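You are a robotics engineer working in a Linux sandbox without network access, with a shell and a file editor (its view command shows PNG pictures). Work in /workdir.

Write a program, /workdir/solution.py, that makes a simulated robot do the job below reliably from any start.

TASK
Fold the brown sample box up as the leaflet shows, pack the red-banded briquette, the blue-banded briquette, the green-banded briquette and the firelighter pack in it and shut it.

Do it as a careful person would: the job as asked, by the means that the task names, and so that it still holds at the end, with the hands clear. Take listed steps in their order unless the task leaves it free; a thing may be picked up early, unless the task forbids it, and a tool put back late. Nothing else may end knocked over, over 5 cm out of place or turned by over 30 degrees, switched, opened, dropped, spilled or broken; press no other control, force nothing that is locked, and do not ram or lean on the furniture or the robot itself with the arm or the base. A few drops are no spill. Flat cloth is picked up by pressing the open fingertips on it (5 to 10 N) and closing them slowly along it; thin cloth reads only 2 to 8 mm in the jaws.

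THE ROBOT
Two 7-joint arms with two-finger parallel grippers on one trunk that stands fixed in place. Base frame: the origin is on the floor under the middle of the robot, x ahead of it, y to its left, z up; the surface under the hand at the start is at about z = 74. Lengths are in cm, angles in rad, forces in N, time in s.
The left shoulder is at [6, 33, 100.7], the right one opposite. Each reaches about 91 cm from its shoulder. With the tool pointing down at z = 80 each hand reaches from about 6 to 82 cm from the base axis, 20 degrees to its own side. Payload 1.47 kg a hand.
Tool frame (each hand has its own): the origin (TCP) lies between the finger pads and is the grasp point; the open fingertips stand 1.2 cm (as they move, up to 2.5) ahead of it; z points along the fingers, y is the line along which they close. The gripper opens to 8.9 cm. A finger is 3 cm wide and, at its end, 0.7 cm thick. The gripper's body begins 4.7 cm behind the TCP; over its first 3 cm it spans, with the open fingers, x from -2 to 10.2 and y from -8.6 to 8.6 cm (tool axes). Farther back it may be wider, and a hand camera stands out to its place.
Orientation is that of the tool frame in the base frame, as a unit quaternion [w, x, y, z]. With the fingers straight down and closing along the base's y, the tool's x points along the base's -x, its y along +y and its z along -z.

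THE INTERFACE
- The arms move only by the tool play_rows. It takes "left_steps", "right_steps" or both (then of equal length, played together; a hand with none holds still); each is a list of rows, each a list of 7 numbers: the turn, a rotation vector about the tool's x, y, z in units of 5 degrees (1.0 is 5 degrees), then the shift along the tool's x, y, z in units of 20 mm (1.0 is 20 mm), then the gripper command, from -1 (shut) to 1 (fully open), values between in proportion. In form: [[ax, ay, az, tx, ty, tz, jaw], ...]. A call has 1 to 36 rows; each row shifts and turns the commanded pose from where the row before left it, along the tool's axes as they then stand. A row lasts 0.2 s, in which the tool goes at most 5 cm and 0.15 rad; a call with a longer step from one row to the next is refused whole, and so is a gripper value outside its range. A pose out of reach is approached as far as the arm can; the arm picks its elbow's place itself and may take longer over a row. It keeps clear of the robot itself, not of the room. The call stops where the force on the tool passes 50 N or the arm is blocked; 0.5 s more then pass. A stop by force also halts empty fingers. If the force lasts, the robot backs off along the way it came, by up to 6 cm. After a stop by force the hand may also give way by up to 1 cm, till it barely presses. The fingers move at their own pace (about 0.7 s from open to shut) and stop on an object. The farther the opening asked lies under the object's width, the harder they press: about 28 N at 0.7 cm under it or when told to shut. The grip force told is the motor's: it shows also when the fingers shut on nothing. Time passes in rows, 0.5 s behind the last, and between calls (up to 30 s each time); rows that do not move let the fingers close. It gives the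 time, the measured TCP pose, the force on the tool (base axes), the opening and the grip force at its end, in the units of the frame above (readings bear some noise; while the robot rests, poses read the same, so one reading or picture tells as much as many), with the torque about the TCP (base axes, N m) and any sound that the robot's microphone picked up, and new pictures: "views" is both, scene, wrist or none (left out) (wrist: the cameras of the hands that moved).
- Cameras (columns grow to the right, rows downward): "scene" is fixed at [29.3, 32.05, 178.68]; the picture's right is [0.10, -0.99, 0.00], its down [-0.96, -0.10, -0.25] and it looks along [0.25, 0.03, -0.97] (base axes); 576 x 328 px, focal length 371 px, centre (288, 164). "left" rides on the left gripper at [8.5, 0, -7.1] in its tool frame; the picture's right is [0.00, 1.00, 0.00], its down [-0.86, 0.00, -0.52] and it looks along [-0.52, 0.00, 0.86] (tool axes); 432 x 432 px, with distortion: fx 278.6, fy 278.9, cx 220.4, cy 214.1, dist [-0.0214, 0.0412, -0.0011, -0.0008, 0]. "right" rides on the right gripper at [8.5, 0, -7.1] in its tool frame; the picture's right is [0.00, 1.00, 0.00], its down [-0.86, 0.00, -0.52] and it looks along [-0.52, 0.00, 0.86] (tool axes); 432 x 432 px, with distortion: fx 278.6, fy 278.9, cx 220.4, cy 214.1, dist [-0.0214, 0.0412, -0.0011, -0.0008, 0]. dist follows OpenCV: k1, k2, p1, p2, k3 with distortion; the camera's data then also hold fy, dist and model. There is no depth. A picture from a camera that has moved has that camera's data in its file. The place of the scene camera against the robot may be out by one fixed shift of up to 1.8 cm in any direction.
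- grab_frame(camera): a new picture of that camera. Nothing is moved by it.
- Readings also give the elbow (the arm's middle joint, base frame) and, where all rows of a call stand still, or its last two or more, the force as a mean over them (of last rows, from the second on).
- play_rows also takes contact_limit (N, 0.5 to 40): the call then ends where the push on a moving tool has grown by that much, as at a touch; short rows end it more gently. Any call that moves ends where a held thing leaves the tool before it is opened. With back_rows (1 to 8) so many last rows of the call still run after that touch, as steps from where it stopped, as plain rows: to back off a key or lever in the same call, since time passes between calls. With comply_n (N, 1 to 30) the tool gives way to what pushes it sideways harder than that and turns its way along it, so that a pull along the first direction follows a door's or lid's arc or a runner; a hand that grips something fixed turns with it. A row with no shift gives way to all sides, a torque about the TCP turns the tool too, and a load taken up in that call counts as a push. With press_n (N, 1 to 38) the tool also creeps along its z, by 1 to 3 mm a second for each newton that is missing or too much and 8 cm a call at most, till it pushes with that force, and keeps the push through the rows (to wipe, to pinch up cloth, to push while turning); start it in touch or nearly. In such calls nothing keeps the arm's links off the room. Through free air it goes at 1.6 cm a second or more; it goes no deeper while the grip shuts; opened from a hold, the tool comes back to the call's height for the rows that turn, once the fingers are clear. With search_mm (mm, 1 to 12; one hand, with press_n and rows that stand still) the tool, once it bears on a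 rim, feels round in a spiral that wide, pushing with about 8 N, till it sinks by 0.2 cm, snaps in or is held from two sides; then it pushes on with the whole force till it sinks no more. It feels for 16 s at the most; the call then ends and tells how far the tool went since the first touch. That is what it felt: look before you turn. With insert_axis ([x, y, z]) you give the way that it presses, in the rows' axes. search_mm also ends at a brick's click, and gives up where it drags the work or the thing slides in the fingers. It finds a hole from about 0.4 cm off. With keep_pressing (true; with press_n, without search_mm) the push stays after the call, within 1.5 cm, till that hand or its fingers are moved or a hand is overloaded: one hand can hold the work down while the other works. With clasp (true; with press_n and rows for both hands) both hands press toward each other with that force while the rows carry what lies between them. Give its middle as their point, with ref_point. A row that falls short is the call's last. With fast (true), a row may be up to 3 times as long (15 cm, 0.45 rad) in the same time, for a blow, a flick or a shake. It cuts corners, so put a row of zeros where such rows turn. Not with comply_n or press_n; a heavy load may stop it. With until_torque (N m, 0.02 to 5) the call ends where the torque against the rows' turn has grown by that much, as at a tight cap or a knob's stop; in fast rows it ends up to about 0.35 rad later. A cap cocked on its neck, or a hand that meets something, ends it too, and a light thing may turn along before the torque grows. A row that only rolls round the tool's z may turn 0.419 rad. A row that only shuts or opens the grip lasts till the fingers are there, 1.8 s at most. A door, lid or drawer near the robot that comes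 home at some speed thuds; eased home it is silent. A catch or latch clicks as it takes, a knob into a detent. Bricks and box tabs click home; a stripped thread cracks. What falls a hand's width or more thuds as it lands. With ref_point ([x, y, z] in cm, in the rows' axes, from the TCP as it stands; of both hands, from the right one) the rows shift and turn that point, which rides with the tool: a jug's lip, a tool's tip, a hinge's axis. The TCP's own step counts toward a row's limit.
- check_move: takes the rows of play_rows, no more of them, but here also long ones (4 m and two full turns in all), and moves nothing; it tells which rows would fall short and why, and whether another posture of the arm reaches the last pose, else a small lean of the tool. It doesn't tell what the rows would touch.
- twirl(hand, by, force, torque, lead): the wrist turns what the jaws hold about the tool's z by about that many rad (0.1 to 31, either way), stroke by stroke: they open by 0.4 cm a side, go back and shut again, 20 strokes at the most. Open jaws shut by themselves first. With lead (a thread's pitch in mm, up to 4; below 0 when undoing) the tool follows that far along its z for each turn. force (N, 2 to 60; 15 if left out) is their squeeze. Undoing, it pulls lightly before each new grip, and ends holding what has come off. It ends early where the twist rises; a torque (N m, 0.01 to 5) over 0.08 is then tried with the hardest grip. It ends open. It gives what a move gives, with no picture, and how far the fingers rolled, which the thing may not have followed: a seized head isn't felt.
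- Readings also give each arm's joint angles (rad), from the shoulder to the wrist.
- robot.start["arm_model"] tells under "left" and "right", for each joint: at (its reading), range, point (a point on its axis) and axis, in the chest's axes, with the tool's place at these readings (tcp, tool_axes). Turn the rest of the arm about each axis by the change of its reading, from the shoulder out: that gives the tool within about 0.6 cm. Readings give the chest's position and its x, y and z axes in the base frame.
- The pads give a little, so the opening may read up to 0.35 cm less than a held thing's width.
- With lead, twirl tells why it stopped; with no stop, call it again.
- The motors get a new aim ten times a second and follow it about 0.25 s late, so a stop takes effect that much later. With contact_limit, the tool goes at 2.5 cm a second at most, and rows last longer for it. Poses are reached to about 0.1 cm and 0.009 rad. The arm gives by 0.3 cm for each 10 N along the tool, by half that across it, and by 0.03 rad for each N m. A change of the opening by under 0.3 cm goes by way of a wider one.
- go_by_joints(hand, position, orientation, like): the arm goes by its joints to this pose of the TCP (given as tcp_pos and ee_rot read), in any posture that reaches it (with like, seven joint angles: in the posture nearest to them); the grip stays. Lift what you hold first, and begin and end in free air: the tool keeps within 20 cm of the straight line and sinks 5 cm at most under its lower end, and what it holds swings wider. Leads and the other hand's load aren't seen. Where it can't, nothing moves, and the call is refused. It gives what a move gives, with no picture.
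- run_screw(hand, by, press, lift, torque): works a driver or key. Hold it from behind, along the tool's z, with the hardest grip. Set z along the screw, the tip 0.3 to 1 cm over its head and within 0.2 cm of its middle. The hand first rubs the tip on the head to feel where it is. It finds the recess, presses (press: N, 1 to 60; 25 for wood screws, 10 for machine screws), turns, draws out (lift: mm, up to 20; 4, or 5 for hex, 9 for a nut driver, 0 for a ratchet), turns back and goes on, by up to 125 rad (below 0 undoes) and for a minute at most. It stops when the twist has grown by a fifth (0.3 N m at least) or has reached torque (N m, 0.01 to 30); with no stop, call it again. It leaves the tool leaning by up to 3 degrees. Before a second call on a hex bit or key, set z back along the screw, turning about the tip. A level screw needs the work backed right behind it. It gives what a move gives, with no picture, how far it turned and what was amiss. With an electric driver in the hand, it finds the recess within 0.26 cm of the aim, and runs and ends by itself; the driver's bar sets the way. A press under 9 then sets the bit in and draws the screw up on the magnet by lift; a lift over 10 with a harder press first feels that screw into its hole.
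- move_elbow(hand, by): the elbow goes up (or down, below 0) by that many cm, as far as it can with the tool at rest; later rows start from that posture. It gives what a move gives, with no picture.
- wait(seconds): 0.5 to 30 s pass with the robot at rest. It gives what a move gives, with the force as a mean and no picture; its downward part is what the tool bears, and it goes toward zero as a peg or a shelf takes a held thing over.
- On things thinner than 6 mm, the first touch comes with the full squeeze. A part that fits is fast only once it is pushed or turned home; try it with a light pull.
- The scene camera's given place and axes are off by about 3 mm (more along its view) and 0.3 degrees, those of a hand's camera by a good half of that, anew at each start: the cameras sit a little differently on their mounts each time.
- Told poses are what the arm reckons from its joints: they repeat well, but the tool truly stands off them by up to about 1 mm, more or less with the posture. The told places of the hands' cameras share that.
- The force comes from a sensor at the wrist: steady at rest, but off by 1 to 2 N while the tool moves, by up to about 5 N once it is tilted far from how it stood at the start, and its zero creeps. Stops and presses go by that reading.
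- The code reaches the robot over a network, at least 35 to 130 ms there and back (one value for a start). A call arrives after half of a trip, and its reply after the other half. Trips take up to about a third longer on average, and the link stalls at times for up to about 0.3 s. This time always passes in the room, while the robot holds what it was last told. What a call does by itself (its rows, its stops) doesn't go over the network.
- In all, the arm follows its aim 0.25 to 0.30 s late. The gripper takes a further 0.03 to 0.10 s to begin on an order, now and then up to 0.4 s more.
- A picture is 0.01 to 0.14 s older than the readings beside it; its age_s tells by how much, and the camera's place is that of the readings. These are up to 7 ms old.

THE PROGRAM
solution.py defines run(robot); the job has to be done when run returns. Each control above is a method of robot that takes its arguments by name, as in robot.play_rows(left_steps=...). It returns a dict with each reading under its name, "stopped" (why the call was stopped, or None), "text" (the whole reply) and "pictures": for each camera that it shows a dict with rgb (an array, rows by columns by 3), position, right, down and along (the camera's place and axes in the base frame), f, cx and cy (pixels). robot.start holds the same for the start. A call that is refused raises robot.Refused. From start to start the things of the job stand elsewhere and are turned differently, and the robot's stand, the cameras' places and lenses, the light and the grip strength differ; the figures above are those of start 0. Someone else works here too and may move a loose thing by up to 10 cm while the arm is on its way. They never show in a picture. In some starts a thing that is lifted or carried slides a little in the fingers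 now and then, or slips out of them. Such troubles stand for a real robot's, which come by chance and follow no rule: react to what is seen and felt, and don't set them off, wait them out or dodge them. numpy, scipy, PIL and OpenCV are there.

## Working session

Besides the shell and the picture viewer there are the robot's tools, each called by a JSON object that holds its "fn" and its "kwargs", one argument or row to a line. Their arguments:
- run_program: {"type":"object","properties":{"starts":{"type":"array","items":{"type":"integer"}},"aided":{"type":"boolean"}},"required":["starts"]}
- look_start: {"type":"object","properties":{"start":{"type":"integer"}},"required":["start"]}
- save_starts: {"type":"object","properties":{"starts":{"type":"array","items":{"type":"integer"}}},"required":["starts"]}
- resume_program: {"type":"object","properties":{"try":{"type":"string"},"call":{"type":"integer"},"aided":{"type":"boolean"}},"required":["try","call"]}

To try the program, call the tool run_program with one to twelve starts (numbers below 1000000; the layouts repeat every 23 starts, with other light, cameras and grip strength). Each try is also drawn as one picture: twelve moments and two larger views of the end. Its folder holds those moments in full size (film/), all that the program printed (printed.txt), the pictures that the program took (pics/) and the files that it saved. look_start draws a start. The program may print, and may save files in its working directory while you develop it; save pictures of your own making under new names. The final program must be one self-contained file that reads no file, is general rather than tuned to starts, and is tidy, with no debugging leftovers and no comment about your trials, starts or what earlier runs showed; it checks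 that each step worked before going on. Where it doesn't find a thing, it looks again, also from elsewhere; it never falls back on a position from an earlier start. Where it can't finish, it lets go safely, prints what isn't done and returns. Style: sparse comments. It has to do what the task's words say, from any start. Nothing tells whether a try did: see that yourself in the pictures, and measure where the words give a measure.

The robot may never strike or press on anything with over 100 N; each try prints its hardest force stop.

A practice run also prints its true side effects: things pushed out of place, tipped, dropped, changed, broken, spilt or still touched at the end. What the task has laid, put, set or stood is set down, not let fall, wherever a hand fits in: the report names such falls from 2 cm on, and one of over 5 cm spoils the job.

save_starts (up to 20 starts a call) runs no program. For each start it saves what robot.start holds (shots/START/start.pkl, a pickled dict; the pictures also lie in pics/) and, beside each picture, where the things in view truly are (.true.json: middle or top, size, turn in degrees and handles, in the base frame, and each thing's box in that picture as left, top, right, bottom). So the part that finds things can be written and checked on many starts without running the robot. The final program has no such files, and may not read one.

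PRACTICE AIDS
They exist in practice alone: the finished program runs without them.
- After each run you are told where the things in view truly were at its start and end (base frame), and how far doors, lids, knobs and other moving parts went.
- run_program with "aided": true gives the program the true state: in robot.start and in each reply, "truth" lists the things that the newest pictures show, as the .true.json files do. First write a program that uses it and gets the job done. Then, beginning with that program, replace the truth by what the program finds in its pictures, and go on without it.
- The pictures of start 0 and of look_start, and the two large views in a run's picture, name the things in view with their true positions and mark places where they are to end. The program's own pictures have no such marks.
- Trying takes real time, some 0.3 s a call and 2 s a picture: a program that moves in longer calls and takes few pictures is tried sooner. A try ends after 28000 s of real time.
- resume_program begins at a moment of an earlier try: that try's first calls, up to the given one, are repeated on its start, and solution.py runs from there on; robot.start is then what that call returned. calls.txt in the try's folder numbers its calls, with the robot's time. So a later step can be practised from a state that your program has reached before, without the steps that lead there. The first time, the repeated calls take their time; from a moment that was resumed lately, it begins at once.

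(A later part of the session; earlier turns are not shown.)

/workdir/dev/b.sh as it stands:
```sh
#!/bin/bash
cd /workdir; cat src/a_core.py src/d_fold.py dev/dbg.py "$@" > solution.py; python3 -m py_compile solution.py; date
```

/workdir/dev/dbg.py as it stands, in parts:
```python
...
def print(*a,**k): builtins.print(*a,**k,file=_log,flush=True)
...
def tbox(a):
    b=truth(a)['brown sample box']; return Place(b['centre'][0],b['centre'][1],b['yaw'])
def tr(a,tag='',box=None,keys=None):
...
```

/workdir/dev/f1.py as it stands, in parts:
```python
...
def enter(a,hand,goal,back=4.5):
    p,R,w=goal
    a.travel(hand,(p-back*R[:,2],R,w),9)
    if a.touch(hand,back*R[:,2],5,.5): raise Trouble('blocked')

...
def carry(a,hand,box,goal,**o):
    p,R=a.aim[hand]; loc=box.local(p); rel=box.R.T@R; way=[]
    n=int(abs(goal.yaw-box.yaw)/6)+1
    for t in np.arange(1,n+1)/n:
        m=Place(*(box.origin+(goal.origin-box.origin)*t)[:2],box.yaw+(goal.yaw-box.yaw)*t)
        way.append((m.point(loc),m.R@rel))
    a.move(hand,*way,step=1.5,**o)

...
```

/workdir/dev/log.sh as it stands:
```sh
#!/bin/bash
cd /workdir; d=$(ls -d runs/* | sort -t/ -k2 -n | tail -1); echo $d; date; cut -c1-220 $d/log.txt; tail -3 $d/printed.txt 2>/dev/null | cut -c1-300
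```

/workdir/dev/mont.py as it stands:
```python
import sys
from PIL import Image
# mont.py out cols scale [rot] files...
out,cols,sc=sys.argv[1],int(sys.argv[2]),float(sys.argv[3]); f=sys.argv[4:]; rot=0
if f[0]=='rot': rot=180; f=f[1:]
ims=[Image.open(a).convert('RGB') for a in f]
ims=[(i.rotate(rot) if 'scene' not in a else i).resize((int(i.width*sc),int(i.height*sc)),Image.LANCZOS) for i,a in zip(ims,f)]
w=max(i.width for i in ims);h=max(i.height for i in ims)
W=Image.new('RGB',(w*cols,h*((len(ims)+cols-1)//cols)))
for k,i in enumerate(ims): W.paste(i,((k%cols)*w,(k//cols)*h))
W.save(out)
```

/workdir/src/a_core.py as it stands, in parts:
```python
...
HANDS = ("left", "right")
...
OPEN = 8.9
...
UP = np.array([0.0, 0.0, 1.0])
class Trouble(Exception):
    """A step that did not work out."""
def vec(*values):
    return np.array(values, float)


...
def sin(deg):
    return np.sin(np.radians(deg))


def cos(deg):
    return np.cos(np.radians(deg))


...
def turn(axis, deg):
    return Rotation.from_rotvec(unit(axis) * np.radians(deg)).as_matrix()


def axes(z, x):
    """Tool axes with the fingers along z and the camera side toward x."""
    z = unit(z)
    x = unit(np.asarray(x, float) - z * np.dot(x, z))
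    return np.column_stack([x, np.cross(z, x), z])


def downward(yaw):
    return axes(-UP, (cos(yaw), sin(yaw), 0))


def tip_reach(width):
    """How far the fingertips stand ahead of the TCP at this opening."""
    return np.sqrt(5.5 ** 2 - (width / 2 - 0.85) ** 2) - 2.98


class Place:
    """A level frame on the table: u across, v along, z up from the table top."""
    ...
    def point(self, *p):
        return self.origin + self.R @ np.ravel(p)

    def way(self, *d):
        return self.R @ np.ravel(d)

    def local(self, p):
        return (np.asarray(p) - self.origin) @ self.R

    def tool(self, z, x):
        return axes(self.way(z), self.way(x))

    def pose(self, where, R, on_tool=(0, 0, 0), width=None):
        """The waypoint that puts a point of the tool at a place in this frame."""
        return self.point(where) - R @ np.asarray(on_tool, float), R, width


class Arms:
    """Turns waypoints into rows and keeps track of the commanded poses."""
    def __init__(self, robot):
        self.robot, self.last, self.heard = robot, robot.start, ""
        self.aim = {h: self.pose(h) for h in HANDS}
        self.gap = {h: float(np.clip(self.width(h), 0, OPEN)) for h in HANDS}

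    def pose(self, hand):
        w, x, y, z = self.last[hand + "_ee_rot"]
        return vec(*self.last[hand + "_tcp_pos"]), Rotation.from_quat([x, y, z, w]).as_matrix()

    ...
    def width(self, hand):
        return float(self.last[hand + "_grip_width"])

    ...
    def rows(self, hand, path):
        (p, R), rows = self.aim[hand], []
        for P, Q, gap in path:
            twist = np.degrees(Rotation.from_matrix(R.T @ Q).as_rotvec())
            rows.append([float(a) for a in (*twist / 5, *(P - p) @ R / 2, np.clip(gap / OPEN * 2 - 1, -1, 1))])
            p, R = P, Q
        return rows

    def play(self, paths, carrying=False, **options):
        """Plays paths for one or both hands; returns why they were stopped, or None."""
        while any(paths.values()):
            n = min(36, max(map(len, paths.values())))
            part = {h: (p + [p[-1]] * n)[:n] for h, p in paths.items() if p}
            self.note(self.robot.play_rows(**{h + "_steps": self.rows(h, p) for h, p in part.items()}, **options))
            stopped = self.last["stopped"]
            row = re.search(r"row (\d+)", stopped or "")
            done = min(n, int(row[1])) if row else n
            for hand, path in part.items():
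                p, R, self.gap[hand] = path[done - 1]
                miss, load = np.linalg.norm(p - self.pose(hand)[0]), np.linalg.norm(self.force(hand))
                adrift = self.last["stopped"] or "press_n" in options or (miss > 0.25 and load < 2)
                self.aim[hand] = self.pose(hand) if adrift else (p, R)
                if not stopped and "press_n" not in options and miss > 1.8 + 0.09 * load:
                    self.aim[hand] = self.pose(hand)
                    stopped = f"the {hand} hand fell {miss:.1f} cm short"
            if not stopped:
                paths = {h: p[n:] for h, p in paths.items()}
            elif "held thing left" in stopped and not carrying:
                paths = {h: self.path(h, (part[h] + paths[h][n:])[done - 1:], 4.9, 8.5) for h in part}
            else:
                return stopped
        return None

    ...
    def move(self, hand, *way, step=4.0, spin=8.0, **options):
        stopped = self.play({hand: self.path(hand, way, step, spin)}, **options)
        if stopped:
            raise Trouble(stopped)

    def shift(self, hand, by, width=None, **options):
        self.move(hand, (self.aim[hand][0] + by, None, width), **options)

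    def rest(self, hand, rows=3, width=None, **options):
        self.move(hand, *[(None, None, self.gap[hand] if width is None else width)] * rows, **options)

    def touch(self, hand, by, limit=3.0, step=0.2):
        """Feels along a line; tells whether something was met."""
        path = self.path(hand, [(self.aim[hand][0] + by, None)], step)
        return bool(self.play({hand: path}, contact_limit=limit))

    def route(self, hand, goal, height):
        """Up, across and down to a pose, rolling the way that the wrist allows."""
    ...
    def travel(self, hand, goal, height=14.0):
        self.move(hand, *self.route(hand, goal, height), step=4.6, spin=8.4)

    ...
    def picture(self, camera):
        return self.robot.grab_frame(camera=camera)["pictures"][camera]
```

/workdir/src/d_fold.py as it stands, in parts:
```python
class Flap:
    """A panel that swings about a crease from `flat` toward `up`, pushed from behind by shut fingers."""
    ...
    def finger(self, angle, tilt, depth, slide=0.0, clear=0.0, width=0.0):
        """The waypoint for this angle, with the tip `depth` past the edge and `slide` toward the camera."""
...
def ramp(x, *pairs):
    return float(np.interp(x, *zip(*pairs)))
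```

```bash
cd /workdir; dev/log.sh
```

```text
runs/028_start0
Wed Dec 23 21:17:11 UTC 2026
169s  box(48.5,14.2,-89) RS=90 LS=90 RFE=90 LFE=90 RBE=75 LBE=78 FW=90 WT=78 IW=101 lF[ 0.4  0.3 12.5]
True [ 5.27 -6.99  7.73]
174s press 5 [ 5.26 -6.96  7.69] box(48.5,14.2,-89) RS=90 LS=90 RFE=90 LFE=90 RBE=75 LBE=78 FW=90 WT=81 IW=98 lF[-0.1  1.  11.6] rF[ 1.7 -1.3  4.8]
176s press 10 [ 5.25 -6.88  7.65] box(48.5,14.2,-89) RS=90 LS=90 RFE=90 LFE=90 RBE=75 LBE=78 FW=90 WT=81 IW=98 lF[-0.4  1.3 11.5] rF[ 3.8 -2.3  9.7]
177s press 18 [ 5.23 -6.87  7.61] box(48.5,14.2,-89) RS=90 LS=90 RFE=90 LFE=90 RBE=75 LBE=78 FW=91 WT=86 IW=93 lF[-0.3  1.8 11.1] rF[ 7.2 -4.8 17.8]
179s press 28 [ 5.15 -6.78  7.52] box(48.5,14.2,-89) RS=90 LS=90 RFE=90 LFE=90 RBE=75 LBE=78 FW=91 WT=94 IW=85 lF[-1.1  1.8  9.6] rF[ 9.6 -7.1 27.6]
180s free box(48.5,14.2,-89) RS=90 LS=90 RFE=90 LFE=90 RBE=75 LBE=78 FW=89 WT=94 IW=85 lF[-1.1  0.6 12.4]
True [-1.96 -7.1   7.61]
185s press 5 [-2.02 -7.04  7.59] box(48.5,14.2,-89) RS=90 LS=90 RFE=90 LFE=90 LBE=78 FW=90 WT=94 IW=85 lF[-1.1  0.6 12.6] rF[ 0.2 -0.8  4.1]
187s press 10 [-2.03 -6.99  7.56] box(48.5,14.2,-89) RS=90 LS=90 RFE=90 LFE=90 LBE=78 FW=90 WT=94 IW=85 lF[-1.3  1.  12.1] rF[ 2.9 -2.   9.8]
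188s press 18 [-2.04 -6.96  7.54] box(48.5,14.3,-90) RS=90 LS=90 RFE=90 LFE=90 LBE=78 FW=90 WT=94 IW=85 lF[-1.5  1.3 12.3] rF[ 6.2 -4.1 17.8]
190s press 28 [-2.07 -6.93  7.53] box(48.5,14.3,-90) RS=90 LS=90 RFE=90 LFE=90 LBE=78 FW=91 WT=94 IW=85 lF[-1.7  2.  11.5] rF[11.9 -8.4 29.5]
  File "solution.py", line 161, in move
    raise Trouble(stopped)
<run_path>.Trouble: the right hand fell 1.9 cm short
```

```bash
cd /workdir
python3 - <<'E'
import re
p='src/a_core.py'; s=open(p).read()
s=s.replace('''        self.gap = {h: float(np.clip(self.width(h), 0, OPEN)) for h in HANDS}
''','''        self.gap = {h: float(np.clip(self.width(h), 0, OPEN)) for h in HANDS}
        self.pressed = dict.fromkeys(HANDS, False)
''')
s=s.replace('''                if not stopped and "press_n" not in options and miss > 1.8 + 0.09 * load:
                    self.aim[hand] = self.pose(hand)
                    stopped = f"the {hand} hand fell {miss:.1f} cm short"
''','''                if not (stopped or "press_n" in options or self.pressed[hand]) and miss > 1.8 + 0.09 * load:
                    self.aim[hand] = self.pose(hand)
                    stopped = f"the {hand} hand fell {miss:.1f} cm short"
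                self.pressed[hand] = "press_n" in options
''')
open(p,'w').write(s)
E
cat >> dev/dbg.py <<'E'
_note=Arms.note
def note(self,reply):
    _note(self,reply)
    m=re.findall(r'[^.\n]*(?:lick|hud|rack|sound|hear)[^.\n]*',reply['text'])
    if m or reply['stopped']: print('   >>',reply['stopped'],m)
Arms.note=note
E
cat > dev/f2.py <<'E'

def seat(a,box,u=5.3):
    R=box.tool((0,0,-1),(-1,0,0))
    a.travel('right',box.pose((u,-7.1,6.2),R,(0,0,2.45),0),9)
    if not a.touch('right',-1.5*UP): raise Trouble('no wall')
    a.rest('right',6,press_n=22); tr(a,f'seat {box.local(a.pose("right")[0])}',box)
    a.shift('right',4*UP)

def let_go(a,hand,w=3.5,up=8):
    a.shift(hand,.4*UP); a.rest(hand,2,width=w); a.shift(hand,up*UP)

def pinch_front(a,hand,box,u,cam,force=12):
    R=box.tool((0,0,-1),cam)
    def at(z,w): return box.pose((u,-7.07,z),R,(0,0,tip_reach(w)),w)
    a.travel(hand,at(6.5,4),10)
    a.move(hand,at(1.0,4),at(.9,1.6),at(.9,1.6),step=1.5)
    if not a.touch(hand,-1.1*UP): raise Trouble('no base')
    a.rest(hand,4,width=0,press_n=force,keep_pressing=True)
    a.rest(hand,3,press_n=force,keep_pressing=True)

def swing(a,hand,box,goal,pitch=10):
    a.shift(hand,.5*UP)
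    p,R=a.pose(hand); a.aim[hand]=p,R; loc=box.local(p); rel=box.R.T@R; way=[]
    edge=vec(0,-7.55,0)
    def at(t,k,up):
        m=Place(*(box.origin+(goal.origin-box.origin)*t)[:2],box.yaw+(goal.yaw-box.yaw)*t); P=turn((1,0,0),k)
        return m.point(edge+P@(loc-edge)+up*UP),m.R@P@rel
    n=int(abs(goal.yaw-box.yaw)/6)+1
    a.move(hand,at(0,pitch/2,.3),at(0,pitch,.5),*[at(t,pitch,.5) for t in np.arange(1,n//2+1)/n],step=2.5,carrying=True); tr(a,'half'); a.picture('scene')
    a.move(hand,*[at(t,pitch,.5) for t in np.arange(n//2+1,n+1)/n],at(1,pitch/2,.3),at(1,0,0),step=2.5,carrying=True)
    a.rest(hand,7,press_n=12,keep_pressing=True)

def back(a,box,hand='right',top=102,u=-4):
    f=Flap(box,(u,7.4,.15),(0,1,0),22.75,(1,0,0))
    def at(t,clear=0): return f.finger(t,ramp(t,(50,30),(90,15)),2.6,0,clear)
    enter(a,hand,at(0,.6)); tr(a,'ready',box)
    for ts in (range(0,61,5),list(range(65,top,5))+[top,top]):
        a.move(hand,*[at(t,-.5*min(1,t/15)) for t in ts],step=2.2); tr(a,f'back {ts[-1]}',box)
    a.move(hand,*[at(t) for t in range(top-8,44,-8)],at(45,3.5),step=3); tr(a,'free',box)

def flatten(a,box,hand='right',u=-4):
    R=box.tool((0,-.15,-1),(-1,0,0)); 
    def at(t,r=10,off=0): return box.pose((u,7.4+r*cos(t)-off*sin(t),.3+r*sin(t)+off*cos(t)),R if t>12 else box.tool((0,0,-1),(-1,0,0)),(0,0,2.45),0)
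    a.travel(hand,at(75),24)
    a.move(hand,*[at(t,off=.6) for t in range(70,0,-6)],step=1.5); tr(a,'flat',box)
    a.rest(hand,8,press_n=22,keep_pressing=True); tr(a,f'held {box.local(a.pose(hand)[0])}',box)

def hold(a,hand,box,u,v,cam,force=22):
    R=box.tool((0,0,-1),cam)
    a.travel(hand,box.pose((u,v,1.5),R,(0,0,2.45),0),9)
    if not a.touch(hand,-2*UP,6): raise Trouble('no card')
    a.rest(hand,6,press_n=force,keep_pressing=True)

def wing(a,box,s,top=180):
    hand='left' if s>0 else 'right'
    f=Flap(box,(s*9.68,22.4,.15),(s,0,0),4.15,(0,-1,0))
    def at(t,clear=0): return f.finger(t,ramp(t,(70,30),(140,15)),ramp(t,(60,2.2),(100,1.1)),ramp(t,(60,0),(110,3)),clear)
    enter(a,hand,at(0,.7)); tr(a,'ready',box)
    for ts in (range(0,61,6),range(67,136,8),(142,150,158,165),(172,180,180)):
        a.move(hand,*[at(t,-.2*(t<60)) for t in ts],step=.9); tr(a,f'wing {ts[-1]}',box)
    a.rest(hand,4,press_n=14); tr(a,'pressed',box); a.shift(hand,.5*UP)
    a.move(hand,at(150),at(130),at(110),at(90),(at(80)[0]+box.way(s*2,0,3),None),step=1.5); tr(a,'free',box)

def flap(a,box,hand='right',top=100,u=-5):
    f=Flap(box,(u,26.18,.15),(0,1,0),3.97,(-1,0,0))
    def at(t,clear=0): return f.finger(t,30,ramp(t,(60,2.2),(100,1.1)),0,clear)
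    enter(a,hand,at(0,.7)); tr(a,'ready',box)
    for ts in (range(0,61,6),list(range(67,top,8))+[top,top]):
        a.move(hand,*[at(t,-.2*(t<60)) for t in ts],step=.9); tr(a,f'flap {ts[-1]}',box)
    a.move(hand,at(80),at(60),at(40),(at(35)[0]+box.way(0,1,4),None),step=1.5); tr(a,'free',box)
E
cat > dev/e14.py <<'E'

def run(robot):
    a=Arms(robot); box=tbox(a); tr(a)
    seat(a,box)
    a.travel('right',(vec(40,-15,94),downward(0),0))
    let_go(a,'left')
    pinch_front(a,'left',box,-5,(-1,0,0)); box=tbox(a); tr(a,f'pinched {a.width("left")}',box)
    swing(a,'left',box,Place(59.5,14.3,-270)); box=tbox(a); tr(a,'turned',box); a.picture('scene')
    back(a,box)
    flatten(a,box); a.picture('scene')
    let_go(a,'left'); box=tbox(a); tr(a,'left off',box)
    wing(a,box,1)
    a.picture('scene')
E
dev/b.sh dev/f1.py dev/f2.py dev/e14.py
```

```text
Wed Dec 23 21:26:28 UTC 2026
```

{"fn": "resume_program", "kwargs": {
  "try": "027_start0",
  "call": 77,
  "aided": true
}}

```text
start 0: the program crashed; ended at 216 s after 23 calls; force stops 0; side effects: sample box is still touched; sample box front is still touched; sample box inner is still touched; picture: runs/029_start0/film.png
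truly, at the start (base frame, cm): brown sample box middle [54.4, 17.7, 74.1], turned -95.0 degrees; red-banded briquette middle [46.5, 36.4, 75.7], turned -24.0 degrees; brown sample box inside top [54.5, 17.6, 74.3], turned -95.0 degrees; blue-banded briquette middle [53.5, 46.6, 75.7], turned -35.0 degrees; green-banded briquette middle [66.3, 36.1, 75.7], turned -9.0 degrees; firelighter pack middle [70.2, 46.2, 75.3], turned -40.0 degrees; brown sample box right front ear middle [43.3, 6.0, 74.1], turned to -0.0 degrees (shut 90.0, open 0.0); brown sample box right side middle [53.2, 5.1, 74.1], turned to 0.0 degrees (shut 90.0, open 0.0); brown sample box front wall middle [44.5, 18.5, 74.1], turned to -0.0 degrees (shut 90.0, open 0.0); brown sample box wall top middle [41.7, 18.8, 74.1], turned to -0.0 degrees (shut 90.0, open 0.0); brown sample box inner wall middle [39.0, 19.0, 74.1], turned to -0.0 degrees (shut 90.0, open 0.0); brown sample box right back ear middle [63.0, 4.2, 74.1], turned to 0.0 degrees (shut 90.0, open 0.0); brown sample box back wall middle [64.2, 16.8, 74.1], turned to -0.0 degrees (shut 90.0, open 0.0); brown sample box left front ear middle [45.5, 31.1, 74.1], turned to -0.0 degrees (shut 90.0, open 0.0); brown sample box right lid wing middle [72.8, 4.4, 74.1], turned to 0.0 degrees (shut 90.0, open 0.0); brown sample box left side middle [55.5, 30.2, 74.1], turned to 0.0 degrees (shut 90.0, open 0.0)
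truly, at the end (base frame, cm): brown sample box middle [59.6, 14.2, 74.2], turned 90.0 degrees; red-banded briquette middle [46.5, 36.4, 75.7], turned -24.0 degrees; brown sample box inside top [59.4, 14.2, 74.3], turned 90.0 degrees; blue-banded briquette middle [53.5, 46.6, 75.7], turned -35.0 degrees; green-banded briquette middle [66.3, 36.1, 75.7], turned -9.0 degrees; firelighter pack middle [70.2, 46.2, 75.3], turned -40.0 degrees; brown sample box left front ear middle [66.6, 6.9, 76.6], turned to 89.8 degrees (shut 90.0, open 0.0); brown sample box inner wall middle [66.4, 14.2, 76.7], turned to 91.5 degrees (shut 90.0, open 0.0); brown sample box wall top middle [66.6, 14.2, 79.1], turned to 89.2 degrees (shut 90.0, open 0.0); brown sample box left side middle [59.5, 4.1, 76.6], turned to 89.7 degrees (shut 90.0, open 0.0); brown sample box left back ear middle [51.9, 6.8, 76.6], turned to 78.0 degrees (shut 90.0, open 0.0); brown sample box back wall middle [49.7, 14.3, 74.2], turned to -0.0 degrees (shut 90.0, open 0.0); brown sample box right back ear middle [51.9, 21.8, 76.7], turned to 75.4 degrees (shut 90.0, open 0.0); brown sample box lid middle [40.9, 14.3, 76.7], turned to 21.4 degrees (shut 90.0, open 0.0); brown sample box left lid wing middle [40.5, 2.8, 76.8], turned to 0.4 degrees (shut 90.0, open 0.0); brown sample box lid flap middle [32.6, 14.4, 80.0], turned to 1.2 degrees (shut 90.0, open 0.0)
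truly, parts that move: brown sample box right front ear turns from 90 (shut) to 0 (open) degrees: -0 at the start, -0 to -0 on the way, -0 at the end; brown sample box right side turns from 90 (shut) to 0 (open) degrees: 0 at the start, 0 to 90.1 on the way, 89.2 at the end; brown sample box front wall turns from 90 (shut) to 0 (open) degrees: -0 at the start, -0 to 90.6 on the way, 90.3 at the end; brown sample box wall top turns from 90 (shut) to 0 (open) degrees: -0 at the start, -0 to 89.2 on the way, 89.2 at the end; brown sample box inner wall turns from 90 (shut) to 0 (open) degrees: -0 at the start, -0 to 101 on the way, 91.5 at the end; brown sample box right back ear turns from 90 (shut) to 0 (open) degrees: 0 at the start, 0 to 75.4 on the way, 75.4 at the end; brown sample box back wall turns from 90 (shut) to 0 (open) degrees: -0 at the start, -1.6 to 11.8 on the way, -0 at the end; brown sample box left front ear turns from 90 (shut) to 0 (open) degrees: -0 at the start, -0 to 90.1 on the way, 89.8 at the end
Traceback (most recent call last):
  File "solution.py", line 439, in run
    back(a,box)
    ~~~~^^^^^^^
  File "solution.py", line 398, in back
    a.move(hand,*[at(t,-.5*min(1,t/15)) for t in ts],step=2.2); tr(a,f'back {ts[-1]}',box)
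    ~~~~~~^^^^^^^^^^^^^^^^^^^^^^^^^^^^^^^^^^^^^^^^^^^^^^^^^^^^
  File "solution.py", line 163, in move
    raise Trouble(stopped)
<run_path>.Trouble: the right hand fell 6.3 cm short
```

```bash
cd /workdir; dev/log.sh
```

```text
runs/029_start0
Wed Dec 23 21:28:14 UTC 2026
169s  box(48.5,14.2,-89) RS=90 LS=90 LFE=90 RBE=75 LBE=78 FW=90 WT=78 IW=101 lF[ 0.4  0.3 12.5]
   >> stopped in row 7 (right hand): the force on the tool changed by as much as was asked; the commanded pose now lies on the row's line, as far along as the tool got ['heard: click, click']
174s seat [ 5.26 -6.94  7.58] box(48.5,14.2,-89) RS=90 LS=90 LFE=90 RBE=75 LBE=78 FW=91 WT=89 IW=90 lF[-0.4  2.  10.6] rF[ 8.8 -6.9 22.1]
   >> stopped in row 5 (left hand): the force on the tool changed by as much as was asked; the commanded pose now lies on the row's line, as far along as the tool got []
193s pinched 0.94 box(48.4,14.0,-89) RS=90 LS=90 LFE=90 RBE=75 LBE=78 FW=90 WT=89 IW=91 lF[-1.9 -3.7 11.2]
198s half box(53.6,14.2,-177 tilt9) RS=90 LS=90 LFE=90 RBE=75 LBE=78 FW=90 WT=89 IW=92 BW=-2
205s turned box(59.5,14.2,89) RS=90 LS=90 LFE=90 RBE=75 LBE=78 FW=90 WT=89 IW=91 lF[-1.   0.4 10. ]
211s ready box(59.6,14.2,90) RS=90 LS=90 LFE=90 LBE=78 FW=90 WT=89 IW=91 lF[ 2.3  0.2 12. ]
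214s back 60 box(59.6,14.2,90) RS=89 LS=90 LFE=90 LBE=78 FW=90 WT=89 IW=92 BW=12 LID=59 FLAP=3 lF[-0.6 -2.4 10. ] rF[-0.3  1.3 -0.5]
  File "solution.py", line 163, in move
    raise Trouble(stopped)
<run_path>.Trouble: the right hand fell 6.3 cm short
```

```bash
cd /workdir; ls runs/029_start0/film runs/029_start0/pics; tail -4 runs/029_start0/calls.txt; f=$(ls runs/029_start0/film/*.png | tail -1); python3 -c "
from PIL import Image; print(Image.open('$f').size)"; python3 dev/mont.py tmp/m.png 2 1 $(ls runs/029_start0/film/*.png | sed -n '7p;9p;11p;12p')
```

```text
runs/029_start0/film:
00_169s.png
01_178s.png
02_178s.png
03_188s.png
04_188s.png
05_198s.png
06_198s.png
07_205s.png
08_205s.png
09_216s.png
10_216s.png
11_216s.png

runs/029_start0/pics:
104_right.json
104_right.png
122_scene.json
122_scene.png
125_scene.json
125_scene.png
97 208.5 s play_rows
98 210.9 s play_rows
99 214.1 s play_rows
100 215.9 s play_rows
(640, 400)
```

View /workdir/tmp/m.png

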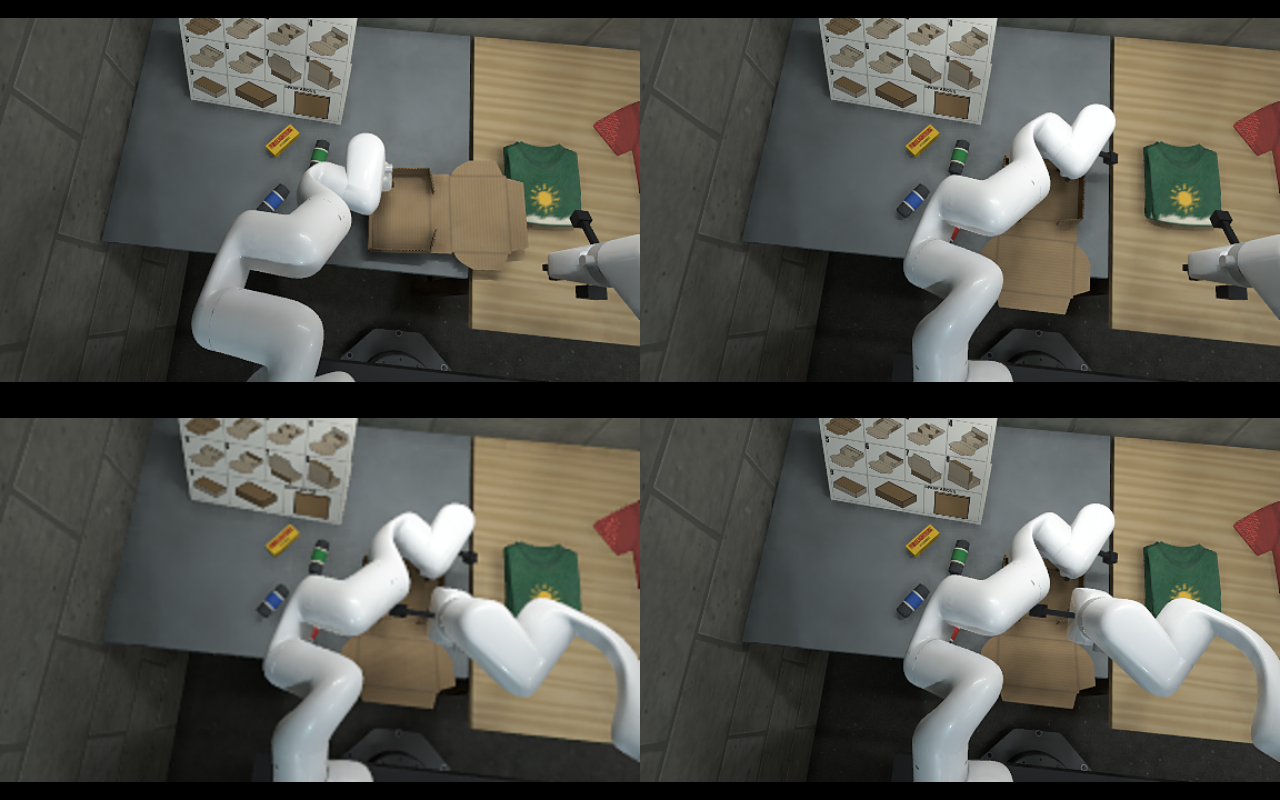

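```bash
cd /workdir
cat > dev/e15.py <<'E'

def chk(a,hand,goal,height=12):
    way=a.route(hand,goal,height); k=max(1,len(way)//8)
    way=way[k-1:-2:k]+way[-2:]
    path=[(w[0],w[1],0) for w in way]
    try: r=a.robot.check_move(**{hand+'_steps':a.rows(hand,path)}); return r['text']
    except a.robot.Refused as e: return 'REF '+str(e)
def run(robot):
    a=Arms(robot)
    a.travel('left',(vec(40,45,100),downward(90),0))
    first=True
    for cam in (1,-1):
      for y in (-1,4,9):
        for x in (22,24,27):
            R=axes((sin(30),0,-cos(30)),(0,cam,0))
            t=chk(a,'right',(vec(x,y,72)-2.45*R[:,2],R))
            print('right',cam,x,y,t[:200 if not first else 900].replace('\n',' ')); first=False
    a.travel('right',(vec(40,-25,100),downward(0),0))
    for cam in (1,-1):
      for y in (15,25):
        for x in (22,24,27):
            R=axes((sin(30),0,-cos(30)),(0,cam,0))
            print('left',cam,x,y,chk(a,'left',(vec(x,y,72)-2.45*R[:,2],R))[:160].replace('\n',' '))
E
dev/b.sh dev/e15.py
```

```text
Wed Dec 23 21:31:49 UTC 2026
```

{"fn": "run_program", "kwargs": {
  "starts": [0],
  "aided": true
}}

```text
start 0: the program ran to its end; ended at 13 s after 32 calls; force stops 0; side effects: none; picture: runs/030_start0/film.png
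truly, at the start (base frame, cm): brown sample box middle [54.4, 17.7, 74.1], turned -95.0 degrees; red-banded briquette middle [46.5, 36.4, 75.7], turned -24.0 degrees; brown sample box inside top [54.5, 17.6, 74.3], turned -95.0 degrees; blue-banded briquette middle [53.5, 46.6, 75.7], turned -35.0 degrees; green-banded briquette middle [66.3, 36.1, 75.7], turned -9.0 degrees; firelighter pack middle [70.2, 46.2, 75.3], turned -40.0 degrees; brown sample box right front ear middle [43.3, 6.0, 74.1], turned to -0.0 degrees (shut 90.0, open 0.0); brown sample box right side middle [53.2, 5.1, 74.1], turned to 0.0 degrees (shut 90.0, open 0.0); brown sample box front wall middle [44.5, 18.5, 74.1], turned to -0.0 degrees (shut 90.0, open 0.0); brown sample box wall top middle [41.7, 18.8, 74.1], turned to -0.0 degrees (shut 90.0, open 0.0); brown sample box inner wall middle [39.0, 19.0, 74.1], turned to -0.0 degrees (shut 90.0, open 0.0); brown sample box right back ear middle [63.0, 4.2, 74.1], turned to 0.0 degrees (shut 90.0, open 0.0); brown sample box back wall middle [64.2, 16.8, 74.1], turned to -0.0 degrees (shut 90.0, open 0.0); brown sample box left front ear middle [45.5, 31.1, 74.1], turned to -0.0 degrees (shut 90.0, open 0.0); brown sample box right lid wing middle [72.8, 4.4, 74.1], turned to 0.0 degrees (shut 90.0, open 0.0); brown sample box left side middle [55.5, 30.2, 74.1], turned to 0.0 degrees (shut 90.0, open 0.0)
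truly, at the end (base frame, cm): brown sample box middle [54.4, 17.7, 74.1], turned -95.0 degrees; red-banded briquette middle [46.5, 36.4, 75.7], turned -24.0 degrees; brown sample box inside top [54.5, 17.6, 74.3], turned -95.0 degrees; blue-banded briquette middle [53.5, 46.6, 75.7], turned -35.0 degrees; green-banded briquette middle [66.3, 36.1, 75.7], turned -9.0 degrees; firelighter pack middle [70.2, 46.2, 75.3], turned -40.0 degrees; brown sample box left front ear middle [45.5, 31.1, 74.1], turned to -0.0 degrees (shut 90.0, open 0.0); brown sample box left side middle [55.5, 30.2, 74.1], turned to 0.0 degrees (shut 90.0, open 0.0); folded green t-shirt middle [65.7, -21.9, 77.1], turned -89.0 degrees; folded green t-shirt middle [66.0, -21.5, 75.0], turned -91.0 degrees; brown sample box inner wall middle [39.0, 19.0, 74.1], turned to -0.0 degrees (shut 90.0, open 0.0); brown sample box wall top middle [41.7, 18.8, 74.1], turned to -0.0 degrees (shut 90.0, open 0.0); brown sample box front wall middle [44.5, 18.5, 74.1], turned to -0.0 degrees (shut 90.0, open 0.0); brown sample box left back ear middle [65.3, 29.3, 74.1], turned to 0.0 degrees (shut 90.0, open 0.0); brown sample box right front ear middle [43.3, 6.0, 74.1], turned to -0.0 degrees (shut 90.0, open 0.0); brown sample box right side middle [53.2, 5.1, 74.1], turned to 0.0 degrees (shut 90.0, open 0.0)
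truly, parts that move: brown sample box right front ear turns from 90 (shut) to 0 (open) degrees: -0 at the start, -0 to -0 on the way, -0 at the end; brown sample box right side turns from 90 (shut) to 0 (open) degrees: 0 at the start, 0 to 0 on the way, 0 at the end; brown sample box front wall turns from 90 (shut) to 0 (open) degrees: -0 at the start, -0 to -0 on the way, -0 at the end; brown sample box wall top turns from 90 (shut) to 0 (open) degrees: -0 at the start, -0 to -0 on the way, -0 at the end; brown sample box inner wall turns from 90 (shut) to 0 (open) degrees: -0 at the start, -0 to -0 on the way, -0 at the end; brown sample box right back ear turns from 90 (shut) to 0 (open) degrees: 0 at the start, 0 to 0 on the way, 0 at the end; brown sample box back wall turns from 90 (shut) to 0 (open) degrees: -0 at the start, -0 to -0 on the way, -0 at the end; brown sample box left front ear turns from 90 (shut) to 0 (open) degrees: -0 at the start, -0 to -0 on the way, -0 at the end
```

```bash
cd /workdir; dev/log.sh
```

```text
runs/030_start0
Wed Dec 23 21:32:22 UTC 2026
right 1 22 -1 right hand would fall short: row 14 (row 14: the arm would meet the robot's body; short by 3.6 cm and 0.0 rad; no clear posture reaches the last pose from here)
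right 1 24 -1 right hand would fall short: row 14 (row 14: the arm would meet the robot's body; short by 0.7 cm and 0.0 rad; no clear posture reaches the last pose from here; it does with the tool turned by [0.0, 0
right 1 27 -1 every row is in reach
right 1 22 4 right hand would fall short: row 14 (row 14: the arm would meet the robot's body; short by 3.6 cm and 0.0 rad; no clear posture reaches the last pose from here)
right 1 24 4 right hand would fall short: row 14 (row 14: the arm would meet the robot's body; short by 0.7 cm and 0.0 rad; no clear posture reaches the last pose from here; it does with the tool turned by [0.0, 0
right 1 27 4 every row is in reach
right 1 22 9 right hand would fall short: row 14 (row 14: the arm would meet the robot's body; short by 3.6 cm and 0.0 rad; no clear posture reaches the last pose from here)
right 1 24 9 right hand would fall short: row 14 (row 14: the arm would meet the robot's body; short by 0.7 cm and 0.0 rad; no clear posture reaches the last pose from here; it does with the tool turned by [0.0, 0
right 1 27 9 every row is in reach
right -1 22 -1 right hand would fall short: row 10 (row 10: the arm would meet the robot's body; short by 3.6 cm and 0.0 rad; no clear posture reaches the last pose from here)
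right -1 24 -1 right hand would fall short: row 10 (row 10: the arm would meet the robot's body; short by 0.7 cm and 0.0 rad; no clear posture reaches the last pose from here; it does with the tool turned by [-0.157
right -1 27 -1 every row is in reach
right -1 22 4 right hand would fall short: row 10 (row 10: the arm would meet the robot's body; short by 3.6 cm and 0.0 rad; no clear posture reaches the last pose from here)
right -1 24 4 right hand would fall short: row 10 (row 10: the arm would meet the robot's body; short by 0.7 cm and 0.0 rad; no clear posture reaches the last pose from here; it does with the tool turned by [-0.157
right -1 27 4 every row is in reach
right -1 22 9 right hand would fall short: row 10 (row 10: the arm would meet the robot's body; short by 3.9 cm and 0.0 rad; no clear posture reaches the last pose from here)
right -1 24 9 right hand would fall short: row 10 (row 10: the arm would meet the robot's body; short by 0.7 cm and 0.0 rad; no clear posture reaches the last pose from here; it does with the tool turned by [-0.157
right -1 27 9 every row is in reach
left 1 22 15 left hand would fall short: row 8, 9, 10 (row 8: joint 4, 7 at its end (1 is at the shoulder); short by 2.1 cm and 0.035 rad; another posture of the arm reaches
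left 1 24 15 left hand would fall short: row 9, 10 (row 9: joint 4, 7 at its end (1 is at the shoulder); short by 4.1 cm and 0.052 rad; another posture of the arm reaches th
left 1 27 15 left hand would fall short: row 10 (row 10: joint 4, 7 at its end (1 is at the shoulder); short by 9.0 cm and 0.0 rad; another posture of the arm reaches the la
left 1 22 25 left hand would fall short: row 6, 7, 8 (row 6: joint 2, 4 at its end (1 is at the shoulder); short by 4.4 cm and 0.07 rad; no clear posture reaches the last po
left 1 24 25 left hand would fall short: row 6, 7, 8 (row 6: joint 2, 4 at its end (1 is at the shoulder); short by 3.3 cm and 0.052 rad; no clear posture reaches the last p
left 1 27 25 left hand would fall short: row 6, 7, 8 (row 6: joint 2, 4 at its end (1 is at the shoulder); short by 1.7 cm and 0.035 rad; another posture of the arm reaches 
left -1 22 15 every row is in reach
left -1 24 15 every row is in reach
left -1 27 15 every row is in reach
left -1 22 25 left hand would fall short: row 6, 7, 8, 9 (row 6: joint 2, 4 at its end (1 is at the shoulder); short by 1.1 cm and 0.105 rad; no clear posture reaches the las
left -1 24 25 left hand would fall short: row 7, 8, 9 (row 7: joint 2, 4 at its end (1 is at the shoulder); short by 3.8 cm and 0.401 rad; no clear posture reaches the last p
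left -1 27 25 left hand would fall short: row 7, 8, 9 (row 7: joint 2, 4 at its end (1 is at the shoulder); short by 2.1 cm and 0.244 rad; another posture of the arm reaches 
```

```bash
cd /workdir
python3 - <<'E'
p='dev/f2.py'; s=open(p).read()
i=s.index('def back('); j=s.index('def hold(')
s=s[:i]+'''def back(a,box,edge=13.7,v=17,top=97,tilt=42):
    hand='right'; z=vec(sin(tilt),0,-cos(tilt)); n=vec(cos(tilt),0,sin(tilt)); h=vec(0,7.4,.15)
    def at(t,clear=0):
        P=turn((1,0,0),t); tip=vec(-edge-clear,v,0)+3.0*z-1.2*n
        return box.pose(h+P@(tip-h),box.tool(P@z,P@vec(0,1,0)),(0,0,2.45),0)
    enter(a,hand,at(0,.8),5.5); tr(a,'ready',box)
    for ts in (range(0,31,5),range(35,61,5),list(range(65,top,5))+[top,top]):
        a.move(hand,*[at(t) for t in ts],step=2.2); tr(a,f'back {ts[-1]}',box)
    a.move(hand,*[at(t) for t in range(top-7,40,-7)],at(38,1),at(38,4),step=3); tr(a,'free',box)

def flatten(a,box,hand='right',u=-5):
    def at(t,r=10,off=0):
        R=box.tool((ramp(t,(0,0),(40,.35)),-ramp(t,(0,0),(40,.15))*-1,-1),(-1,0,0))
        return box.pose((u,7.4+r*cos(t)-off*sin(t),.3+r*sin(t)+off*cos(t)),R,(0,0,2.45),0)
    a.travel(hand,at(75),22)
    a.move(hand,*[at(t,off=.6) for t in range(70,-1,-7)],step=1.5); tr(a,'flat',box)
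    a.rest(hand,8,press_n=22,keep_pressing=True); tr(a,f'held {box.local(a.pose(hand)[0])}',box)

'''+s[j:]
s=s.replace("pitch=10","pitch=12").replace("f.finger(t,30,ramp","f.finger(t,24,ramp")
open(p,'w').write(s)
E
cat > dev/e14.py <<'E'

def run(robot):
    a=Arms(robot); box=tbox(a); tr(a)
    seat(a,box)
    a.travel('right',(vec(40,-15,94),downward(0),0))
    let_go(a,'left')
    pinch_front(a,'left',box,0,(-1,0,0)); box=tbox(a); tr(a,f'pinched {a.width("left")}',box)
    swing(a,'left',box,Place(53,15,-270)); box=tbox(a); tr(a,'turned',box)
    back(a,box)
    carry(a,'left',box,Place(60.7,15,90),press_n=3); a.rest('left',5,press_n=12,keep_pressing=True); box=tbox(a); tr(a,'moved',box)
    flatten(a,box); a.picture('scene')
    let_go(a,'left'); box=tbox(a); tr(a,'left off',box)
    wing(a,box,1)
    a.picture('scene')
E
dev/b.sh dev/f1.py dev/f2.py dev/e14.py
```

```text
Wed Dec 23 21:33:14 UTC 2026
```

{"fn": "resume_program", "kwargs": {
  "try": "027_start0",
  "call": 77,
  "aided": true
}}

```text
start 0: the program crashed; ended at 213 s after 20 calls; force stops 1, the hardest at 50 N; side effects: sample box front is still touched; sample box inner is still touched; picture: runs/031_start0/film.png
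truly, at the start (base frame, cm): brown sample box middle [54.4, 17.7, 74.1], turned -95.0 degrees; red-banded briquette middle [46.5, 36.4, 75.7], turned -24.0 degrees; brown sample box inside top [54.5, 17.6, 74.3], turned -95.0 degrees; blue-banded briquette middle [53.5, 46.6, 75.7], turned -35.0 degrees; green-banded briquette middle [66.3, 36.1, 75.7], turned -9.0 degrees; firelighter pack middle [70.2, 46.2, 75.3], turned -40.0 degrees; brown sample box right front ear middle [43.3, 6.0, 74.1], turned to -0.0 degrees (shut 90.0, open 0.0); brown sample box right side middle [53.2, 5.1, 74.1], turned to 0.0 degrees (shut 90.0, open 0.0); brown sample box front wall middle [44.5, 18.5, 74.1], turned to -0.0 degrees (shut 90.0, open 0.0); brown sample box wall top middle [41.7, 18.8, 74.1], turned to -0.0 degrees (shut 90.0, open 0.0); brown sample box inner wall middle [39.0, 19.0, 74.1], turned to -0.0 degrees (shut 90.0, open 0.0); brown sample box right back ear middle [63.0, 4.2, 74.1], turned to 0.0 degrees (shut 90.0, open 0.0); brown sample box back wall middle [64.2, 16.8, 74.1], turned to -0.0 degrees (shut 90.0, open 0.0); brown sample box left front ear middle [45.5, 31.1, 74.1], turned to -0.0 degrees (shut 90.0, open 0.0); brown sample box right lid wing middle [72.8, 4.4, 74.1], turned to 0.0 degrees (shut 90.0, open 0.0); brown sample box left side middle [55.5, 30.2, 74.1], turned to 0.0 degrees (shut 90.0, open 0.0)
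truly, at the end (base frame, cm): brown sample box middle [52.8, 15.1, 74.2], turned 90.0 degrees; red-banded briquette middle [46.5, 36.4, 75.7], turned -24.0 degrees; brown sample box inside top [52.7, 15.1, 74.3], turned 90.0 degrees; blue-banded briquette middle [53.5, 46.6, 75.7], turned -35.0 degrees; green-banded briquette middle [66.3, 36.1, 75.7], turned -9.0 degrees; firelighter pack middle [70.2, 46.2, 75.3], turned -40.0 degrees; brown sample box inner wall middle [59.6, 15.1, 76.7], turned to 91.5 degrees (shut 90.0, open 0.0); brown sample box wall top middle [59.9, 15.1, 79.1], turned to 89.1 degrees (shut 90.0, open 0.0); brown sample box left lid wing middle [33.3, 3.7, 74.1], turned to 0.2 degrees (shut 90.0, open 0.0); brown sample box left front ear middle [59.9, 7.9, 76.6], turned to 89.6 degrees (shut 90.0, open 0.0); brown sample box left side middle [52.8, 5.0, 76.6], turned to 89.9 degrees (shut 90.0, open 0.0); brown sample box right side middle [52.9, 25.3, 76.6], turned to 90.0 degrees (shut 90.0, open 0.0); brown sample box left back ear middle [45.2, 7.7, 76.6], turned to 77.9 degrees (shut 90.0, open 0.0); brown sample box right back ear middle [45.1, 22.7, 76.6], turned to 75.2 degrees (shut 90.0, open 0.0); brown sample box lid middle [33.6, 15.2, 74.1], turned to -0.9 degrees (shut 90.0, open 0.0); brown sample box back wall middle [43.0, 15.2, 74.2], turned to -0.2 degrees (shut 90.0, open 0.0)
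truly, parts that move: brown sample box right front ear turns from 90 (shut) to 0 (open) degrees: -0 at the start, -0 to -0 on the way, -0 at the end; brown sample box right side turns from 90 (shut) to 0 (open) degrees: 0 at the start, 0 to 90.1 on the way, 90 at the end; brown sample box front wall turns from 90 (shut) to 0 (open) degrees: -0 at the start, -0 to 90.6 on the way, 89.5 at the end; brown sample box wall top turns from 90 (shut) to 0 (open) degrees: -0 at the start, -0 to 89.2 on the way, 89.1 at the end; brown sample box inner wall turns from 90 (shut) to 0 (open) degrees: -0 at the start, -0 to 101 on the way, 91.5 at the end; brown sample box right back ear turns from 90 (shut) to 0 (open) degrees: 0 at the start, 0 to 75.3 on the way, 75.2 at the end; brown sample box back wall turns from 90 (shut) to 0 (open) degrees: -0 at the start, -1.9 to 0.1 on the way, -0.2 at the end; brown sample box left front ear turns from 90 (shut) to 0 (open) degrees: -0 at the start, -0 to 90.1 on the way, 89.6 at the end
Traceback (most recent call last):
  File "solution.py", line 442, in run
    back(a,box)
    ~~~~^^^^^^^
  File "solution.py", line 398, in back
    enter(a,hand,at(0,.8),5.5); tr(a,'ready',box)
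    ~~~~~^^^^^^^^^^^^^^^^^^^^^
  File "solution.py", line 286, in enter
    if a.touch(hand,back*R[:,2],5,.5): raise Trouble('blocked')
                                       ^^^^^^^^^^^^^^^^^^^^^^^^
<run_path>.Trouble: blocked
```

```bash
cd /workdir; dev/log.sh | sed 's/RS=90 LS=90//; s/[LR]FE=90//g; s/FW=90//; s/WT=89//; s/IW=9[012]//'
```

```text
runs/031_start0
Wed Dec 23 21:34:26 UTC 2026
169s  box(48.5,14.2,-89)   RBE=75 LBE=78  WT=78 IW=101 lF[ 0.4  0.3 12.5]
   >> stopped in row 7 (right hand): the force on the tool changed by as much as was asked; the commanded pose now lies on the row's line, as far along as the tool got ['heard: click, click']
174s seat [ 5.26 -6.94  7.58] box(48.5,14.2,-89)   RBE=75 LBE=78 FW=91   lF[-0.4  2.  10.6] rF[ 8.8 -6.9 22.1]
   >> stopped in row 5 (left hand): the force on the tool changed by as much as was asked; the commanded pose now lies on the row's line, as far along as the tool got []
193s pinched 0.94 box(48.5,14.0,-89)   RBE=75 LBE=78    lF[-1.4 -2.4 11.9]
198s half box(50.4,14.8,-177 tilt12)   RBE=75 LBE=78    BW=-2
205s turned box(52.8,15.1,90)   RBE=75 LBE=78    lF[ 1.6  3.8 11.7]
   >> stopped in row 8 (right hand): the force on the tool passed its limit at 50 N (the readings are from after the stop); the commanded pose is now the measured one []
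    if a.touch(hand,back*R[:,2],5,.5): raise Trouble('blocked')
                                       ^^^^^^^^^^^^^^^^^^^^^^^^
<run_path>.Trouble: blocked
```

```bash
cd /workdir; python3 - <<'E'
p='dev/f2.py'; s=open(p).read()
i=s.index('def swing('); j=s.index('def flatten(')
s=s[:i]+'''class Held:
    def __init__(self,a,hand,box):
        a.shift(hand,.4*UP)
        p,R=a.pose(hand); a.aim[hand]=p,R; self.loc=box.local(p); self.rel=box.R.T@R
    def at(self,m,k=0):
        edge=vec(0,-7.55,0); P=turn((1,0,0),k)
        return m.point(edge+P@(self.loc-edge)+min(.5,k/10)*UP),m.R@P@self.rel

def swing(a,hand,h,box,goal,pitch=12):
    n=int(abs(goal.yaw-box.yaw)/6)+1
    mid=[Place(*(box.origin+(goal.origin-box.origin)*t)[:2],box.yaw+(goal.yaw-box.yaw)*t) for t in np.arange(n+1)/n]
    a.move(hand,h.at(box,pitch/2),*[h.at(m,pitch) for m in mid],step=2.5,carrying=True)

def back(a,box,held,pitch=12,edge=13.7,v=17,top=97,tilt=48,t0=24):
    hand='right'; z=vec(sin(tilt),0,-cos(tilt)); n=vec(cos(tilt),0,sin(tilt)); h=vec(0,7.4,.15)
    def at(t,clear=0):
        P=turn((1,0,0),t); tip=vec(-edge-clear,v,0)+3.2*z-1.2*n
        return box.pose(h+P@(tip-h),box.tool(P@z,P@vec(0,1,0)),(0,0,2.45),0)
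    a.travel(hand,at(t0,4),16); a.move(hand,at(t0),step=1); tr(a,'ready',box)
    a.move('left',held.at(box,pitch/2),held.at(box,0),step=1,spin=3); a.rest('left',7,press_n=14,keep_pressing=True); tr(a,'down',box)
    for ts in (range(t0+5,61,5),list(range(65,top,5))+[top,top]):
        a.move(hand,*[at(t) for t in ts],step=2.2); tr(a,f'back {ts[-1]}',box)
    a.move(hand,*[at(t) for t in range(top-7,40,-7)],at(38,1),at(38,4),step=3); tr(a,'free',box)

'''+s[j:]
open(p,'w').write(s)
E
cat > dev/e14.py <<'E'

def run(robot):
    a=Arms(robot); box=tbox(a); tr(a)
    seat(a,box)
    a.travel('right',(vec(40,-15,94),downward(0),0))
    let_go(a,'left')
    pinch_front(a,'left',box,0,(-1,0,0)); box=tbox(a); tr(a,f'pinched {a.width("left")}',box)
    h=Held(a,'left',box); goal=Place(60.7,14.5,-270)
    swing(a,'left',h,box,goal); tr(a,'turned',box)
    back(a,goal,h); box=tbox(a)
    flatten(a,box); a.picture('scene')
    let_go(a,'left'); box=tbox(a); tr(a,'left off',box)
    wing(a,box,1)
    a.picture('scene')
E
dev/b.sh dev/f1.py dev/f2.py dev/e14.py
cat > dev/log.sh <<'E'
#!/bin/bash
cd /workdir; d=$(ls -d runs/* | sort -t/ -k2 -n | tail -1); echo $d; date; grep -v 'as much as was asked.*\[\]' $d/log.txt | sed -E 's/ (RS|LS|LFE|RFE|FW|WT|IW)=(89|90|91|92)//g' | cut -c1-200; tail -1 $d/printed.txt 2>/dev/null | cut -c1-300
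E
```

```text
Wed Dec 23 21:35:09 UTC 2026
```

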